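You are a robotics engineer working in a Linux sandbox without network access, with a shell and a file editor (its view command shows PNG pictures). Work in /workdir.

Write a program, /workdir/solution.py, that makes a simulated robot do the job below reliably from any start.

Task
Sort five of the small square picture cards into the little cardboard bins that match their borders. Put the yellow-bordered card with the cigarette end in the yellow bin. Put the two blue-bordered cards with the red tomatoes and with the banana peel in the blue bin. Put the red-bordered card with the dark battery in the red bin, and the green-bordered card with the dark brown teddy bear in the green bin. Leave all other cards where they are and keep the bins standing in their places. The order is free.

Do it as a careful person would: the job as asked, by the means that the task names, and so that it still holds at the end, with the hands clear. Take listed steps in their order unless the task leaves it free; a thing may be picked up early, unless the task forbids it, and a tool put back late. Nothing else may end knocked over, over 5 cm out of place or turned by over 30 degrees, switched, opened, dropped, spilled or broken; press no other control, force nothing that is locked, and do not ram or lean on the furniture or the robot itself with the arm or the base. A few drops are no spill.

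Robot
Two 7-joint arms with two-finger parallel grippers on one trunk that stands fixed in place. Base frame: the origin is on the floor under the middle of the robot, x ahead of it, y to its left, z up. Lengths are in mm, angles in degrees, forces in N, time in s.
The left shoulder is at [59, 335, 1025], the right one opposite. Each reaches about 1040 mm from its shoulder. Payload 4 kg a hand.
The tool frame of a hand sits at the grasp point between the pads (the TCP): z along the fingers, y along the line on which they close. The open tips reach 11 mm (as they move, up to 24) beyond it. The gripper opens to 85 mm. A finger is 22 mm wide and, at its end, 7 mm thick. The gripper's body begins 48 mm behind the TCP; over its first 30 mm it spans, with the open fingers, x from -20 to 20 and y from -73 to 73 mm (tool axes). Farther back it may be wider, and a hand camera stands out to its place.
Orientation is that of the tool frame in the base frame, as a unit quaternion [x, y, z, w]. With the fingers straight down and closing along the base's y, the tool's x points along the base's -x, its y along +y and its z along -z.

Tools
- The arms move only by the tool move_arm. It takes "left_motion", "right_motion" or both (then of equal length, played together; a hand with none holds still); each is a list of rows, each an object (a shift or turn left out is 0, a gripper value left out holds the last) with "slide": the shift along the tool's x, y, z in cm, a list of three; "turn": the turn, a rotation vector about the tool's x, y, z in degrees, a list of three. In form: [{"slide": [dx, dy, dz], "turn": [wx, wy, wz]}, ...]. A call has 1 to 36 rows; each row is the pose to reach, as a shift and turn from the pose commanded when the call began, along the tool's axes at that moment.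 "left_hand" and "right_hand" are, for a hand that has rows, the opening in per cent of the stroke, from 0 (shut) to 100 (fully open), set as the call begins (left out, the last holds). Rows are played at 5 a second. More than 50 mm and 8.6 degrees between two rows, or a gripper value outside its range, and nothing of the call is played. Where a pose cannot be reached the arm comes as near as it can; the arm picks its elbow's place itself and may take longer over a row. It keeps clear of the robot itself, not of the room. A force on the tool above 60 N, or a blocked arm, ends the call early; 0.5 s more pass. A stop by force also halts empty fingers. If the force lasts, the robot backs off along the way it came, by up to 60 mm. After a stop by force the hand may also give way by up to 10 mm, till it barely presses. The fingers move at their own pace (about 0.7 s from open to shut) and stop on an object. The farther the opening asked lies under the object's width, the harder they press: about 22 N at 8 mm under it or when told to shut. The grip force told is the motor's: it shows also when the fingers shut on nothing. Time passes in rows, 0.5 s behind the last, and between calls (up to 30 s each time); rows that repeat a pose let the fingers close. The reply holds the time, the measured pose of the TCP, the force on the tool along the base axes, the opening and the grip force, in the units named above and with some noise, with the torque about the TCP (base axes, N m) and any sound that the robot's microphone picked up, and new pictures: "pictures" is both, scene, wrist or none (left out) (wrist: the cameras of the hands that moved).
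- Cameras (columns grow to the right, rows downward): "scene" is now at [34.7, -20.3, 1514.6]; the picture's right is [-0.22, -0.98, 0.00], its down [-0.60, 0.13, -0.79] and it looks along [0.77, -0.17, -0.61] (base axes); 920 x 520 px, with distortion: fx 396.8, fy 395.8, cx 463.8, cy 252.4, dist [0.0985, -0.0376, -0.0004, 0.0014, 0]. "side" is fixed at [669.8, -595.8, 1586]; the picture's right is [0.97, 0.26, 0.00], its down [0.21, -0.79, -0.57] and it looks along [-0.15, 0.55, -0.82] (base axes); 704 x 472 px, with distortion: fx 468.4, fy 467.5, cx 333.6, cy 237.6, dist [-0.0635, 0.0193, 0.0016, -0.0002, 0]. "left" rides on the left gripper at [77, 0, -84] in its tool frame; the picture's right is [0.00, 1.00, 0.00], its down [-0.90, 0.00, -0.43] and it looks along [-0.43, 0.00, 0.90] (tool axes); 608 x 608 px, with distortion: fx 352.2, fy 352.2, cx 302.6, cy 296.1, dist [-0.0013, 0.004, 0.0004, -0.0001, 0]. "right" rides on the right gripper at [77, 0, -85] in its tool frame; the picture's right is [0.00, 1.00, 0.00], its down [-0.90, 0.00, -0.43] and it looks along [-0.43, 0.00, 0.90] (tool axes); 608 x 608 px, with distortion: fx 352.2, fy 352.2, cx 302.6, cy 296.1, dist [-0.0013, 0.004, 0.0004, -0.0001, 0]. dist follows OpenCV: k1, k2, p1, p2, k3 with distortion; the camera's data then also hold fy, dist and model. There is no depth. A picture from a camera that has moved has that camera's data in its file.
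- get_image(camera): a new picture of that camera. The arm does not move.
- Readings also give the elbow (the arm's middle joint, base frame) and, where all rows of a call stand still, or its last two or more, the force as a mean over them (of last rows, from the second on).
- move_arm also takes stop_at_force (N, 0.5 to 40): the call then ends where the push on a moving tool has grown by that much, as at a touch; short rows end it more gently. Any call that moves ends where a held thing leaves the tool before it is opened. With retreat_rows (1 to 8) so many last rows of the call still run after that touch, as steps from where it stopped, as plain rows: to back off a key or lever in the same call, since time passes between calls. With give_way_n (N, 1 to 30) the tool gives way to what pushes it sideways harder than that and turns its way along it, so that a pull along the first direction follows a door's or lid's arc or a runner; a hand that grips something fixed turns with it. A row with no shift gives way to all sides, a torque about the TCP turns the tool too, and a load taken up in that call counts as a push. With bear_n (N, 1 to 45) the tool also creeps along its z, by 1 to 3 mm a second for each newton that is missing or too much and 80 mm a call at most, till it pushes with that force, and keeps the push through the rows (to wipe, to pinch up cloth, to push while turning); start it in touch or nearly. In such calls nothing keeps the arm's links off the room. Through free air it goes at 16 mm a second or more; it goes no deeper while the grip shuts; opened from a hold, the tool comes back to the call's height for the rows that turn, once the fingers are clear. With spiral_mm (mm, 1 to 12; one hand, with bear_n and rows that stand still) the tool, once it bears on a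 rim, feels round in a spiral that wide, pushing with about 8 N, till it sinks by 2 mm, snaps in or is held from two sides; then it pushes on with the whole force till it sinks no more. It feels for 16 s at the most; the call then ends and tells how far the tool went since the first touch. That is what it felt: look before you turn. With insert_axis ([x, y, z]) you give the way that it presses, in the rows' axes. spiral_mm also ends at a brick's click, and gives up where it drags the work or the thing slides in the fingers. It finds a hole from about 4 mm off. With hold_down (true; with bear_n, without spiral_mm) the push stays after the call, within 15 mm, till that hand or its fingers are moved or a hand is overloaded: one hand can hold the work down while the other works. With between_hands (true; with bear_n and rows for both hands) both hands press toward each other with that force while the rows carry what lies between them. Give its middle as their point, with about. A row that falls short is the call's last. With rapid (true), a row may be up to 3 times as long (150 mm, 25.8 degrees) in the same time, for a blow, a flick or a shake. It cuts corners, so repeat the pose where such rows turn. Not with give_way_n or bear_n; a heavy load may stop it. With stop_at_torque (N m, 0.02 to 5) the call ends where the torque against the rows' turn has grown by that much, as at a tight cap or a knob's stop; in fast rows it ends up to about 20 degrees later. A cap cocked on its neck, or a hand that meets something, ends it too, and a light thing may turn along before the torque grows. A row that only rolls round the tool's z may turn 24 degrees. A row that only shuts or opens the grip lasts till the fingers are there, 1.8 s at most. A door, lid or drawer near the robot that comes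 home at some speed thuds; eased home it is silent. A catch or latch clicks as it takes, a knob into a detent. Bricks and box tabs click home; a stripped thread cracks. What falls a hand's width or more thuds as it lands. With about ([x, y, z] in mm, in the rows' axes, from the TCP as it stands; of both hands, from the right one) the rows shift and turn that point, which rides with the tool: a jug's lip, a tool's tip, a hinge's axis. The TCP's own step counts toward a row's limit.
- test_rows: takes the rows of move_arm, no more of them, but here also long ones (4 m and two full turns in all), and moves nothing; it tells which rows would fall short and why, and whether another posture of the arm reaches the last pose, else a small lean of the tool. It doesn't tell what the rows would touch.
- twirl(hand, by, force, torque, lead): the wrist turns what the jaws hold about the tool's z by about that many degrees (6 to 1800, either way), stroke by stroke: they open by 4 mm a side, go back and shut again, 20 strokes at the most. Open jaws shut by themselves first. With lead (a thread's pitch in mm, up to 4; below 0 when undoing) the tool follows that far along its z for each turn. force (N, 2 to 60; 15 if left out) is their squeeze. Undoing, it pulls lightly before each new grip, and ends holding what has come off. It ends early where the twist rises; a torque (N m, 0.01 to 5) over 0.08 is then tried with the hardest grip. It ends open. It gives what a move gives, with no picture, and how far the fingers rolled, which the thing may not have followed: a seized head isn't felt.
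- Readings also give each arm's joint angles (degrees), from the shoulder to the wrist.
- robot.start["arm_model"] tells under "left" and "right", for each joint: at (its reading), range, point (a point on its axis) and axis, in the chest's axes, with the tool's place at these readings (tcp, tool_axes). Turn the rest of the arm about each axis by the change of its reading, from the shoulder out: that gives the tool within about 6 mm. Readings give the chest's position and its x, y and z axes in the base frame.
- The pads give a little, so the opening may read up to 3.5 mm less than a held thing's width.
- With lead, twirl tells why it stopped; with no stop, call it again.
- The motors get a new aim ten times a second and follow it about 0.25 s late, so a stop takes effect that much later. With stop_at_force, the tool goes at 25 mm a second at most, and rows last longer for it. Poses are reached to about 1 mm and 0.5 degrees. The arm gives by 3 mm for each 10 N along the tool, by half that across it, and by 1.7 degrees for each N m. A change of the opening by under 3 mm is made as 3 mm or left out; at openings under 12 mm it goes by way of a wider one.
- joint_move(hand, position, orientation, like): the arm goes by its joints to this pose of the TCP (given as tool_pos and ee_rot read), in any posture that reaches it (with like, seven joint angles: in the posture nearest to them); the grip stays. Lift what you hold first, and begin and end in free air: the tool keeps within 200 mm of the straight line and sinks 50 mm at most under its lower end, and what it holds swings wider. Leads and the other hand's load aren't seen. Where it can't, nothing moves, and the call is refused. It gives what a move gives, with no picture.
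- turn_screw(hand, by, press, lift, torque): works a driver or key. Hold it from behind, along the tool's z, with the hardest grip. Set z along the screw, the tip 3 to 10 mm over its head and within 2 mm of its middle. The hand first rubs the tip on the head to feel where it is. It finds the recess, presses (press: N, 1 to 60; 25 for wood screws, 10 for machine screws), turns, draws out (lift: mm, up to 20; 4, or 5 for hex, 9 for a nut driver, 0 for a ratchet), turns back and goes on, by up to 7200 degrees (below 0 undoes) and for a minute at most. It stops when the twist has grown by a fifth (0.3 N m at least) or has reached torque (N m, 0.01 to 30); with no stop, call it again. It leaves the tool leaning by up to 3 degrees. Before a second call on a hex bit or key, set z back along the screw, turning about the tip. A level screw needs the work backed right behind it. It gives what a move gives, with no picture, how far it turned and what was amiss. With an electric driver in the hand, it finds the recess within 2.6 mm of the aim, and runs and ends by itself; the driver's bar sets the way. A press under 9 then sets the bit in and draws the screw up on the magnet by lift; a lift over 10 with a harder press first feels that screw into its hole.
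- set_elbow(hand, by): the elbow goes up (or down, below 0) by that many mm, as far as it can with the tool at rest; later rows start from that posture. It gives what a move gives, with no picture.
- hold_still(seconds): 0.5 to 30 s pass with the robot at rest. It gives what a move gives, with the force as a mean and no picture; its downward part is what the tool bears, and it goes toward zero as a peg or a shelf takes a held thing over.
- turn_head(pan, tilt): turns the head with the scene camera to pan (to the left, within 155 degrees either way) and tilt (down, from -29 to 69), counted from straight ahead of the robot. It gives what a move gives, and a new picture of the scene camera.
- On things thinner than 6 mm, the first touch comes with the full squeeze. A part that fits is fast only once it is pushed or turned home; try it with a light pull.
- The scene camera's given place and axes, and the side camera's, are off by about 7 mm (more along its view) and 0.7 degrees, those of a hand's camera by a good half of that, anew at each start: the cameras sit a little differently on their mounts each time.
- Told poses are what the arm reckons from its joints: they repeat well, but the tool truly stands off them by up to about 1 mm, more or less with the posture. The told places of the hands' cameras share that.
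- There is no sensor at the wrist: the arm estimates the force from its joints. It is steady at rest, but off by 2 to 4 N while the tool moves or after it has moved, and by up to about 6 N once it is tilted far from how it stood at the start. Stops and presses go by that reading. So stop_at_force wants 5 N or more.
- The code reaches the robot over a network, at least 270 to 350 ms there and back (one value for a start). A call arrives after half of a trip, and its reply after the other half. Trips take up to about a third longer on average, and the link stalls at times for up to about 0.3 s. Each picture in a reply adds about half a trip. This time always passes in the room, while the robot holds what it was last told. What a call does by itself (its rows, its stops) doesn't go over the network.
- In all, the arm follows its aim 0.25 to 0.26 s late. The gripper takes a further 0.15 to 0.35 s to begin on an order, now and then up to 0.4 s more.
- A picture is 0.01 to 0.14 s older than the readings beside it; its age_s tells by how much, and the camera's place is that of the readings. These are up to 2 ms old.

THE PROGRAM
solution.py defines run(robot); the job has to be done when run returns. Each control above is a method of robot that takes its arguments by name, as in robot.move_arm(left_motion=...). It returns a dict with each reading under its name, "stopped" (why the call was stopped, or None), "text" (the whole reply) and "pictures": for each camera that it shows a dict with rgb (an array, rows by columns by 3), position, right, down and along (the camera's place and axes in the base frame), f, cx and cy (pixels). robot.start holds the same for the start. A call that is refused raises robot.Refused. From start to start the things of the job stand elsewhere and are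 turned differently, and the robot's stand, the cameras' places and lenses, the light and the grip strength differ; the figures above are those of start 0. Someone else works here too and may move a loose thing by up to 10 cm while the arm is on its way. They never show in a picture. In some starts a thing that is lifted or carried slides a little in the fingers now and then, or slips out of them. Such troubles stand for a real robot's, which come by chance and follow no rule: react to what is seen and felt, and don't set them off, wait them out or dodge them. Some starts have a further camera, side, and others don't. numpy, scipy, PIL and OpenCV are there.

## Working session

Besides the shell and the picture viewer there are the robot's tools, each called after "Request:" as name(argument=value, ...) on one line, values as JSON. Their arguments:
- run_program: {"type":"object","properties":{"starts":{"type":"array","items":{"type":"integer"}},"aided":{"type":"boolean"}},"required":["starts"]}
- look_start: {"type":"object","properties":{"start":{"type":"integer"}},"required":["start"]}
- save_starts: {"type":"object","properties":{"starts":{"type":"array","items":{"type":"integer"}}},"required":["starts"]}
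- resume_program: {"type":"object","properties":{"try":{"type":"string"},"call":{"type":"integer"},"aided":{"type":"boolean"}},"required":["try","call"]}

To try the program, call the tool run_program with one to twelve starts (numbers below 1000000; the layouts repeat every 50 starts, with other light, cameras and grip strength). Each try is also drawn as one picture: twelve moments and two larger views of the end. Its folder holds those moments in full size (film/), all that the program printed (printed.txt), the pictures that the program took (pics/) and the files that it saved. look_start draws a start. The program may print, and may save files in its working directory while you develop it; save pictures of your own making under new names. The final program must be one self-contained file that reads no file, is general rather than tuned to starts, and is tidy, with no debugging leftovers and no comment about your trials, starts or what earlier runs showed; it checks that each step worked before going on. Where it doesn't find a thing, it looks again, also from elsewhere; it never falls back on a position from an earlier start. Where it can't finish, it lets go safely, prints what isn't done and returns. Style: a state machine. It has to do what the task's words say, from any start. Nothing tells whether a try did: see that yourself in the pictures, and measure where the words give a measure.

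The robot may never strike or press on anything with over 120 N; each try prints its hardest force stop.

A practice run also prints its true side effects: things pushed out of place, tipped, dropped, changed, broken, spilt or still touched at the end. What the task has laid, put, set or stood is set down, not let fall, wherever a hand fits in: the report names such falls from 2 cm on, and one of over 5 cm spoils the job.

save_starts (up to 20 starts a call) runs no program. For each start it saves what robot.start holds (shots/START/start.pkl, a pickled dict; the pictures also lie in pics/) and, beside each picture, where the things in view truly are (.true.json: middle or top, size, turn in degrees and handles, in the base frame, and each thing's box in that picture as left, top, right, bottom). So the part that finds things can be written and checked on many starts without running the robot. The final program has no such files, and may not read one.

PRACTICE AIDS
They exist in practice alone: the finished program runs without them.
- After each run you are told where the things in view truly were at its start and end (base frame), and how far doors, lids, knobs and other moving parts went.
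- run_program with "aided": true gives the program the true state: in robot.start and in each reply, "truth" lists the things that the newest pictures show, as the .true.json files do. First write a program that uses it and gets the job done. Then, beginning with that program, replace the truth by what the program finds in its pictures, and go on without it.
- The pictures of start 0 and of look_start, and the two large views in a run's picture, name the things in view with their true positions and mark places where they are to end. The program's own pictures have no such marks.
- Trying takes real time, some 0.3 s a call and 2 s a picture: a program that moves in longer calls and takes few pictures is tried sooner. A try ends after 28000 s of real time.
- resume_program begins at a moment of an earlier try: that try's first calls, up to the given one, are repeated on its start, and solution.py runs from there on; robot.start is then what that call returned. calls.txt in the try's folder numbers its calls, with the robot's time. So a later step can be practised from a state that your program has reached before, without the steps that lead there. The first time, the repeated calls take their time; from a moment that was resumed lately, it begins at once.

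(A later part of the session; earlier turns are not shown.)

Request:
run_program(starts=[40,41,42,43,44,45,46,47,48,49], aided=false)

```text
start 40: the program ran to its end; ended at 316 s after 85 calls; force stops 0; side effects: none; picture: runs/026_start40/film.png
truly, at the start (base frame, mm): cigarette end card middle [820.0, -8.0, 761.0], turned -14.0 degrees; yellow other-waste bin middle [898.0, 92.0, 785.0], turned -81.0 degrees; tomato card middle [710.0, 217.0, 761.0], turned 2.0 degrees; blue kitchen waste bin middle [800.0, 199.0, 785.0], turned 4.0 degrees; battery card middle [693.0, -172.0, 761.0], turned -91.0 degrees; red hazardous waste bin middle [808.0, -159.0, 785.0], turned 73.0 degrees; teddy card middle [669.0, 0.0, 761.0], turned 116.0 degrees; green recycling bin middle [784.0, -312.0, 785.0], turned 18.0 degrees; banana peel card middle [762.0, 110.0, 761.0], turned -92.0 degrees
truly, at the end (base frame, mm): cigarette end card middle [899.0, 94.0, 763.0], turned -70.0 degrees; yellow other-waste bin middle [898.0, 92.0, 785.0], turned -81.0 degrees; tomato card middle [798.0, 195.0, 763.0], turned 4.0 degrees; blue kitchen waste bin middle [800.0, 199.0, 785.0], turned 4.0 degrees; battery card middle [814.0, -167.0, 763.0], turned -18.0 degrees; red hazardous waste bin middle [808.0, -159.0, 785.0], turned 73.0 degrees; teddy card middle [783.0, -311.0, 763.0], turned 108.0 degrees; green recycling bin middle [784.0, -312.0, 785.0], turned 18.0 degrees; banana peel card middle [799.0, 193.0, 766.0], turned 3.0 degrees
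CARRY was cut short: stopped in row 9 (left hand): the held thing left the tool; the commanded pose is now the measured one
The banana peel card slipped out of the fingers.
CARRY was cut short: stopped in row 15 (right hand): the held thing left the tool; the commanded pose is now the measured one
The battery card slipped out of the fingers.

start 41: the program ran to its end; ended at 229 s after 67 calls; force stops 0; side effects: none; picture: runs/026_start41/film.png
truly, at the start (base frame, mm): cigarette end card middle [676.0, 209.0, 761.0], turned 102.0 degrees; yellow other-waste bin middle [909.0, 55.0, 785.0], turned 178.0 degrees; tomato card middle [835.0, 189.0, 761.0], turned 93.0 degrees; blue kitchen waste bin middle [839.0, 328.0, 785.0], turned -72.0 degrees; battery card middle [753.0, -44.0, 761.0], turned 34.0 degrees; red hazardous waste bin middle [675.0, -95.0, 785.0], turned -24.0 degrees; teddy card middle [754.0, -196.0, 761.0], turned 9.0 degrees; green recycling bin middle [807.0, -281.0, 785.0], turned -23.0 degrees; banana peel card middle [900.0, 208.0, 761.0], turned -106.0 degrees
truly, at the end (base frame, mm): cigarette end card middle [910.0, 55.0, 763.0], turned 87.0 degrees; yellow other-waste bin middle [909.0, 55.0, 785.0], turned 178.0 degrees; tomato card middle [840.0, 328.0, 763.0], turned 28.0 degrees; blue kitchen waste bin middle [839.0, 328.0, 785.0], turned -72.0 degrees; battery card middle [669.0, -97.0, 763.0], turned -24.0 degrees; red hazardous waste bin middle [675.0, -95.0, 785.0], turned -24.0 degrees; teddy card middle [806.0, -280.0, 763.0], turned -23.0 degrees; green recycling bin middle [807.0, -281.0, 785.0], turned -23.0 degrees; banana peel card middle [838.0, 330.0, 766.0], turned -152.0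 degrees

start 42: the program ran to its end; ended at 271 s after 72 calls; force stops 0; side effects: none; picture: runs/026_start42/film.png
truly, at the start (base frame, mm): cigarette end card middle [700.0, -67.0, 761.0], turned 97.0 degrees; yellow other-waste bin middle [821.0, 117.0, 785.0], turned -59.0 degrees; tomato card middle [664.0, 101.0, 761.0], turned 89.0 degrees; blue kitchen waste bin middle [815.0, 431.0, 785.0], turned 170.0 degrees; battery card middle [851.0, -240.0, 761.0], turned 138.0 degrees; red hazardous waste bin middle [850.0, -149.0, 785.0], turned -171.0 degrees; teddy card middle [752.0, -120.0, 761.0], turned 62.0 degrees; green recycling bin middle [673.0, -267.0, 785.0], turned 107.0 degrees; banana peel card middle [697.0, 145.0, 761.0], turned 17.0 degrees
truly, at the end (base frame, mm): cigarette end card middle [817.0, 117.0, 763.0], turned 40.0 degrees; yellow other-waste bin middle [821.0, 117.0, 785.0], turned -59.0 degrees; tomato card middle [812.0, 431.0, 763.0], turned 80.0 degrees; blue kitchen waste bin middle [815.0, 431.0, 785.0], turned 170.0 degrees; battery card middle [848.0, -144.0, 763.0], turned 100.0 degrees; red hazardous waste bin middle [850.0, -149.0, 785.0], turned -171.0 degrees; teddy card middle [672.0, -266.0, 763.0], turned -73.0 degrees; green recycling bin middle [673.0, -267.0, 785.0], turned 107.0 degrees; banana peel card middle [812.0, 435.0, 766.0], turned -9.0 degrees

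start 43: the program ran to its end; ended at 277 s after 74 calls; force stops 0; side effects: none; picture: runs/026_start43/film.png
truly, at the start (base frame, mm): cigarette end card middle [763.0, -88.0, 761.0], turned 138.0 degrees; yellow other-waste bin middle [664.0, -26.0, 785.0], turned -61.0 degrees; tomato card middle [623.0, 108.0, 761.0], turned -154.0 degrees; blue kitchen waste bin middle [644.0, 237.0, 785.0], turned 172.0 degrees; battery card middle [604.0, -223.0, 761.0], turned -121.0 degrees; red hazardous waste bin middle [802.0, 77.0, 785.0], turned -127.0 degrees; teddy card middle [608.0, -147.0, 761.0], turned 21.0 degrees; green recycling bin middle [757.0, -327.0, 785.0], turned 18.0 degrees; banana peel card middle [688.0, 350.0, 761.0], turned -81.0 degrees
truly, at the end (base frame, mm): cigarette end card middle [660.0, -27.0, 763.0], turned 39.0 degrees; yellow other-waste bin middle [664.0, -26.0, 785.0], turned -61.0 degrees; tomato card middle [641.0, 240.0, 763.0], turned -98.0 degrees; blue kitchen waste bin middle [644.0, 237.0, 785.0], turned 172.0 degrees; battery card middle [807.0, 75.0, 763.0], turned -46.0 degrees; red hazardous waste bin middle [802.0, 77.0, 785.0], turned -127.0 degrees; teddy card middle [758.0, -330.0, 763.0], turned 109.0 degrees; green recycling bin middle [757.0, -327.0, 785.0], turned 18.0 degrees; banana peel card middle [643.0, 243.0, 766.0], turned -97.0 degrees
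LIFT was cut short: stopped in row 5 (left hand): the held thing left the tool; the commanded pose is now the measured one
The battery card slipped out of the fingers.
CARRY was cut short: stopped in row 11 (right hand): the held thing left the tool; the commanded pose is now the measured one
The teddy bear card slipped out of the fingers.

start 44: the program ran to its end; ended at 292 s after 81 calls; force stops 0; side effects: none; picture: runs/026_start44/film.png
truly, at the start (base frame, mm): cigarette end card middle [647.0, 34.0, 761.0], turned -79.0 degrees; yellow other-waste bin middle [726.0, -23.0, 785.0], turned 0.0 degrees; tomato card middle [668.0, -26.0, 761.0], turned 77.0 degrees; blue kitchen waste bin middle [789.0, 200.0, 785.0], turned 103.0 degrees; battery card middle [795.0, -134.0, 761.0], turned 96.0 degrees; red hazardous waste bin middle [853.0, 48.0, 785.0], turned -110.0 degrees; teddy card middle [805.0, -55.0, 761.0], turned 107.0 degrees; green recycling bin middle [862.0, -311.0, 785.0], turned -143.0 degrees; banana peel card middle [794.0, 298.0, 761.0], turned -122.0 degrees
truly, at the end (base frame, mm): cigarette end card middle [722.0, -25.0, 763.0], turned -90.0 degrees; yellow other-waste bin middle [726.0, -23.0, 785.0], turned 0.0 degrees; tomato card middle [798.0, 205.0, 763.0], turned 14.0 degrees; blue kitchen waste bin middle [789.0, 200.0, 785.0], turned 103.0 degrees; battery card middle [850.0, 48.0, 763.0], turned 159.0 degrees; red hazardous waste bin middle [852.0, 48.0, 785.0], turned -110.0 degrees; teddy card middle [856.0, -307.0, 763.0], turned 126.0 degrees; green recycling bin middle [862.0, -311.0, 785.0], turned -143.0 degrees; banana peel card middle [793.0, 202.0, 766.0], turned 104.0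 degrees
CARRY was cut short: stopped in row 3 (right hand): the held thing left the tool; the commanded pose is now the measured one
The teddy bear card slipped out of the fingers.

start 45: the program ran to its end; ended at 233 s after 67 calls; force stops 0; side effects: none; picture: runs/026_start45/film.png
truly, at the start (base frame, mm): cigarette end card middle [654.0, -229.0, 761.0], turned -178.0 degrees; yellow other-waste bin middle [749.0, 51.0, 785.0], turned -68.0 degrees; tomato card middle [699.0, 292.0, 761.0], turned -143.0 degrees; blue kitchen waste bin middle [635.0, 212.0, 785.0], turned -4.0 degrees; battery card middle [696.0, -290.0, 761.0], turned 55.0 degrees; red hazardous waste bin middle [620.0, -17.0, 785.0], turned -152.0 degrees; teddy card middle [699.0, -185.0, 761.0], turned -6.0 degrees; green recycling bin middle [579.0, -225.0, 785.0], turned -27.0 degrees; banana peel card middle [658.0, 126.0, 761.0], turned 15.0 degrees
truly, at the end (base frame, mm): cigarette end card middle [751.0, 51.0, 763.0], turned -77.0 degrees; yellow other-waste bin middle [749.0, 51.0, 785.0], turned -68.0 degrees; tomato card middle [632.0, 208.0, 763.0], turned 175.0 degrees; blue kitchen waste bin middle [635.0, 212.0, 785.0], turned -4.0 degrees; battery card middle [618.0, -16.0, 763.0], turned 118.0 degrees; red hazardous waste bin middle [620.0, -17.0, 785.0], turned -152.0 degrees; teddy card middle [578.0, -226.0, 763.0], turned -18.0 degrees; green recycling bin middle [579.0, -225.0, 785.0], turned -27.0 degrees; banana peel card middle [633.0, 211.0, 766.0], turned 86.0 degrees

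start 46: the program ran to its end; ended at 238 s after 67 calls; force stops 0; side effects: none; picture: runs/026_start46/film.png
truly, at the start (base frame, mm): cigarette end card middle [789.0, -110.0, 761.0], turned 31.0 degrees; yellow other-waste bin middle [734.0, 9.0, 785.0], turned 159.0 degrees; tomato card middle [702.0, 389.0, 761.0], turned -36.0 degrees; blue kitchen waste bin middle [804.0, 303.0, 785.0], turned 177.0 degrees; battery card middle [820.0, 71.0, 761.0], turned 93.0 degrees; red hazardous waste bin middle [909.0, -104.0, 785.0], turned -7.0 degrees; teddy card middle [783.0, -399.0, 761.0], turned -162.0 degrees; green recycling bin middle [772.0, -305.0, 785.0], turned -57.0 degrees; banana peel card middle [691.0, 161.0, 761.0], turned -175.0 degrees
truly, at the end (base frame, mm): cigarette end card middle [734.0, 13.0, 763.0], turned -20.0 degrees; yellow other-waste bin middle [734.0, 9.0, 785.0], turned 159.0 degrees; tomato card middle [802.0, 307.0, 763.0], turned -3.0 degrees; blue kitchen waste bin middle [804.0, 303.0, 785.0], turned 177.0 degrees; battery card middle [904.0, -108.0, 763.0], turned 84.0 degrees; red hazardous waste bin middle [909.0, -104.0, 785.0], turned -7.0 degrees; teddy card middle [772.0, -305.0, 763.0], turned -138.0 degrees; green recycling bin middle [772.0, -305.0, 785.0], turned -57.0 degrees; banana peel card middle [801.0, 309.0, 766.0], turned 177.0 degrees

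start 47: the program ran to its end; ended at 247 s after 67 calls; force stops 0; side effects: none; picture: runs/026_start47/film.png
truly, at the start (base frame, mm): cigarette end card middle [622.0, -108.0, 761.0], turned 55.0 degrees; yellow other-waste bin middle [844.0, 122.0, 785.0], turned -116.0 degrees; tomato card middle [795.0, 357.0, 761.0], turned -147.0 degrees; blue kitchen waste bin middle [673.0, 440.0, 785.0], turned -60.0 degrees; battery card middle [733.0, -99.0, 761.0], turned -133.0 degrees; red hazardous waste bin middle [839.0, -38.0, 785.0], turned 10.0 degrees; teddy card middle [853.0, -342.0, 761.0], turned -173.0 degrees; green recycling bin middle [674.0, -315.0, 785.0], turned 55.0 degrees; banana peel card middle [844.0, 377.0, 761.0], turned 171.0 degrees
truly, at the end (base frame, mm): cigarette end card middle [846.0, 117.0, 763.0], turned 147.0 degrees; yellow other-waste bin middle [844.0, 122.0, 785.0], turned -116.0 degrees; tomato card middle [669.0, 439.0, 763.0], turned 121.0 degrees; blue kitchen waste bin middle [673.0, 440.0, 785.0], turned -60.0 degrees; battery card middle [838.0, -43.0, 763.0], turned -169.0 degrees; red hazardous waste bin middle [839.0, -38.0, 785.0], turned 10.0 degrees; teddy card middle [676.0, -317.0, 763.0], turned -125.0 degrees; green recycling bin middle [674.0, -315.0, 785.0], turned 55.0 degrees; banana peel card middle [673.0, 439.0, 766.0], turned 121.0 degrees

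start 48: the program ran to its end; ended at 243 s after 67 calls; force stops 0; side effects: none; picture: runs/026_start48/film.png
truly, at the start (base frame, mm): cigarette end card middle [707.0, -127.0, 761.0], turned 96.0 degrees; yellow other-waste bin middle [648.0, 22.0, 785.0], turned 106.0 degrees; tomato card middle [756.0, 391.0, 761.0], turned -71.0 degrees; blue kitchen waste bin middle [768.0, 309.0, 785.0], turned -59.0 degrees; battery card middle [782.0, 135.0, 761.0], turned -69.0 degrees; red hazardous waste bin middle [822.0, -44.0, 785.0], turned -10.0 degrees; teddy card middle [615.0, -145.0, 761.0], turned -163.0 degrees; green recycling bin middle [827.0, -231.0, 785.0], turned -173.0 degrees; banana peel card middle [652.0, 279.0, 761.0], turned -61.0 degrees
truly, at the end (base frame, mm): cigarette end card middle [649.0, 19.0, 763.0], turned -164.0 degrees; yellow other-waste bin middle [648.0, 22.0, 785.0], turned 106.0 degrees; tomato card middle [767.0, 308.0, 763.0], turned -51.0 degrees; blue kitchen waste bin middle [768.0, 309.0, 785.0], turned -59.0 degrees; battery card middle [818.0, -41.0, 763.0], turned -98.0 degrees; red hazardous waste bin middle [822.0, -44.0, 785.0], turned -10.0 degrees; teddy card middle [823.0, -223.0, 763.0], turned -173.0 degrees; green recycling bin middle [827.0, -231.0, 785.0], turned -173.0 degrees; banana peel card middle [761.0, 306.0, 766.0], turned -141.0 degrees

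start 49: the program ran to its end; ended at 255 s after 67 calls; force stops 0; side effects: none; picture: runs/026_start49/film.png
truly, at the start (base frame, mm): cigarette end card middle [695.0, 213.0, 761.0], turned -111.0 degrees; yellow other-waste bin middle [824.0, 36.0, 785.0], turned 75.0 degrees; tomato card middle [801.0, 394.0, 761.0], turned -98.0 degrees; blue kitchen waste bin middle [821.0, 282.0, 785.0], turned -175.0 degrees; battery card middle [668.0, 88.0, 761.0], turned 69.0 degrees; red hazardous waste bin middle [850.0, -131.0, 785.0], turned -115.0 degrees; teddy card middle [788.0, -265.0, 761.0], turned 76.0 degrees; green recycling bin middle [699.0, -364.0, 785.0], turned -38.0 degrees; banana peel card middle [801.0, 178.0, 761.0], turned -53.0 degrees
truly, at the end (base frame, mm): cigarette end card middle [827.0, 39.0, 763.0], turned 176.0 degrees; yellow other-waste bin middle [824.0, 36.0, 785.0], turned 75.0 degrees; tomato card middle [819.0, 282.0, 763.0], turned -84.0 degrees; blue kitchen waste bin middle [821.0, 282.0, 785.0], turned -175.0 degrees; battery card middle [850.0, -129.0, 763.0], turned 56.0 degrees; red hazardous waste bin middle [849.0, -130.0, 785.0], turned -115.0 degrees; teddy card middle [698.0, -366.0, 763.0], turned 60.0 degrees; green recycling bin middle [699.0, -365.0, 785.0], turned -38.0 degrees; banana peel card middle [818.0, 285.0, 766.0], turned 5.0 degrees
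```

```bash
cd /workdir; md5sum solution.py runs/026_start43/solution.py; cat runs/026_start4*/printed.txt | grep -c slipped; cat runs/026_start4*/printed.txt | grep -c 'Not done'; python - <<'E'
import glob,cv2,numpy as np
rows=[]
for s in (40,43,44):
    f=sorted(glob.glob(f'runs/026_start{s}/film/*.png'))[-1]; p=sorted(glob.glob(f'runs/026_start{s}/pics/*.png'))[-1]
    a,b=cv2.imread(f),cv2.imread(p); print(f,p,a.shape)
    rows.append(np.hstack([cv2.resize(a,(708,400)),cv2.resize(b,(400,400))]))
cv2.imwrite('v/final.png',np.vstack(rows))
E
```

```text
38a769887cf609c34787d684162b4294  solution.py
38a769887cf609c34787d684162b4294  runs/026_start43/solution.py
5
0
runs/026_start40/film/11_316s.png runs/026_start40/pics/115_right.png (400, 640, 3)
runs/026_start43/film/11_277s.png runs/026_start43/pics/101_right.png (400, 640, 3)
runs/026_start44/film/11_292s.png runs/026_start44/pics/109_right.png (400, 640, 3)
```

View /workdir/v/final.png

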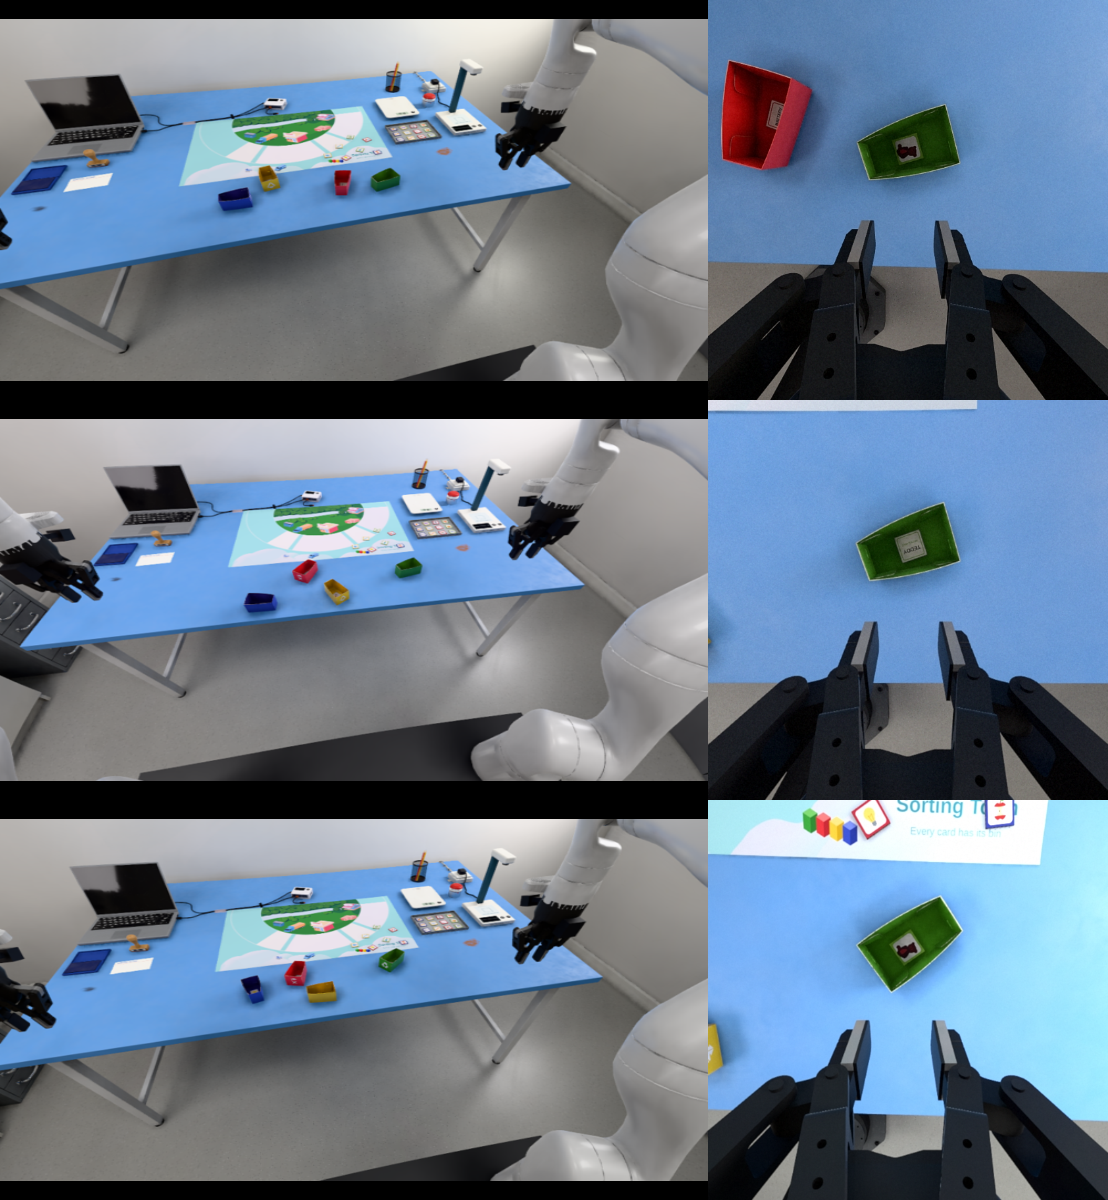

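```bash
cd /workdir && for s in 40 43 44; do echo "== $s"; grep -n -A6 'left the tool' runs/026_start$s/calls.txt | cut -c1-170; done; echo; tail -8 runs/026_start43/calls.txt | cut -c1-200
```

```text
== 40
== 43
== 44

67 255.0 s move_arm
68 258.8 s move_arm
69 261.2 s move_arm
70 263.3 s move_arm
71 267.4 s move_arm
72 269.9 s move_arm
73 272.1 s move_arm
74 277.1 s move_arm
```

```bash
cd /workdir && python - <<'E'
import glob,cv2,numpy as np,os
rows=[]
for s in (40,43,44):
    P=[p for p in sorted(glob.glob(f'runs/026_start{s}/pics/*.png'))]
    P=P[-24:] if s==40 else P[-16:] if s==43 else P[-8:]
    T=[]
    for p in P:
        a=cv2.resize(cv2.imread(p)[40:480,84:524],(200,200),interpolation=cv2.INTER_AREA); cv2.putText(a,f'{s} {os.path.basename(p)[:5]}',(3,14),0,0.5,(0,0,0),2); T.append(a)
    rows+=[np.hstack(T[i:i+8]) for i in range(0,len(T),8)]
cv2.imwrite('v/final.png',np.vstack(rows))
E
```

```text
(no output)
```

View /workdir/v/final.png

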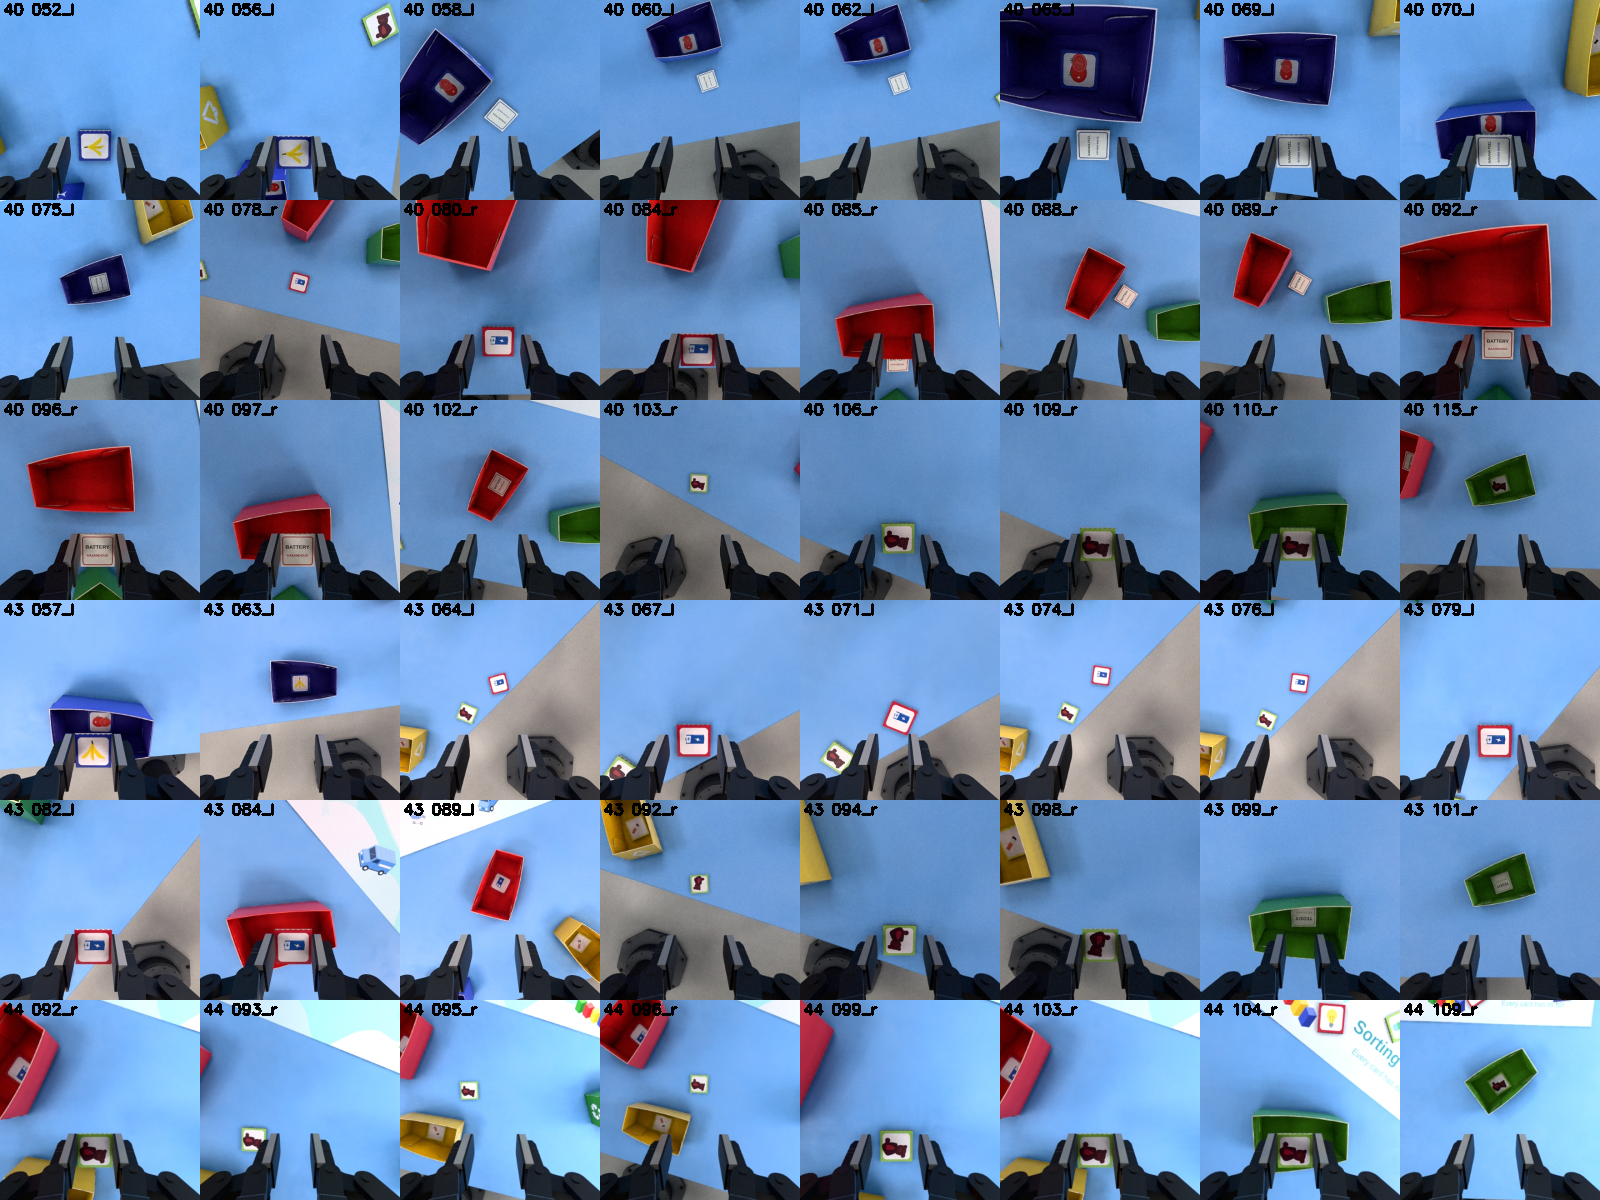

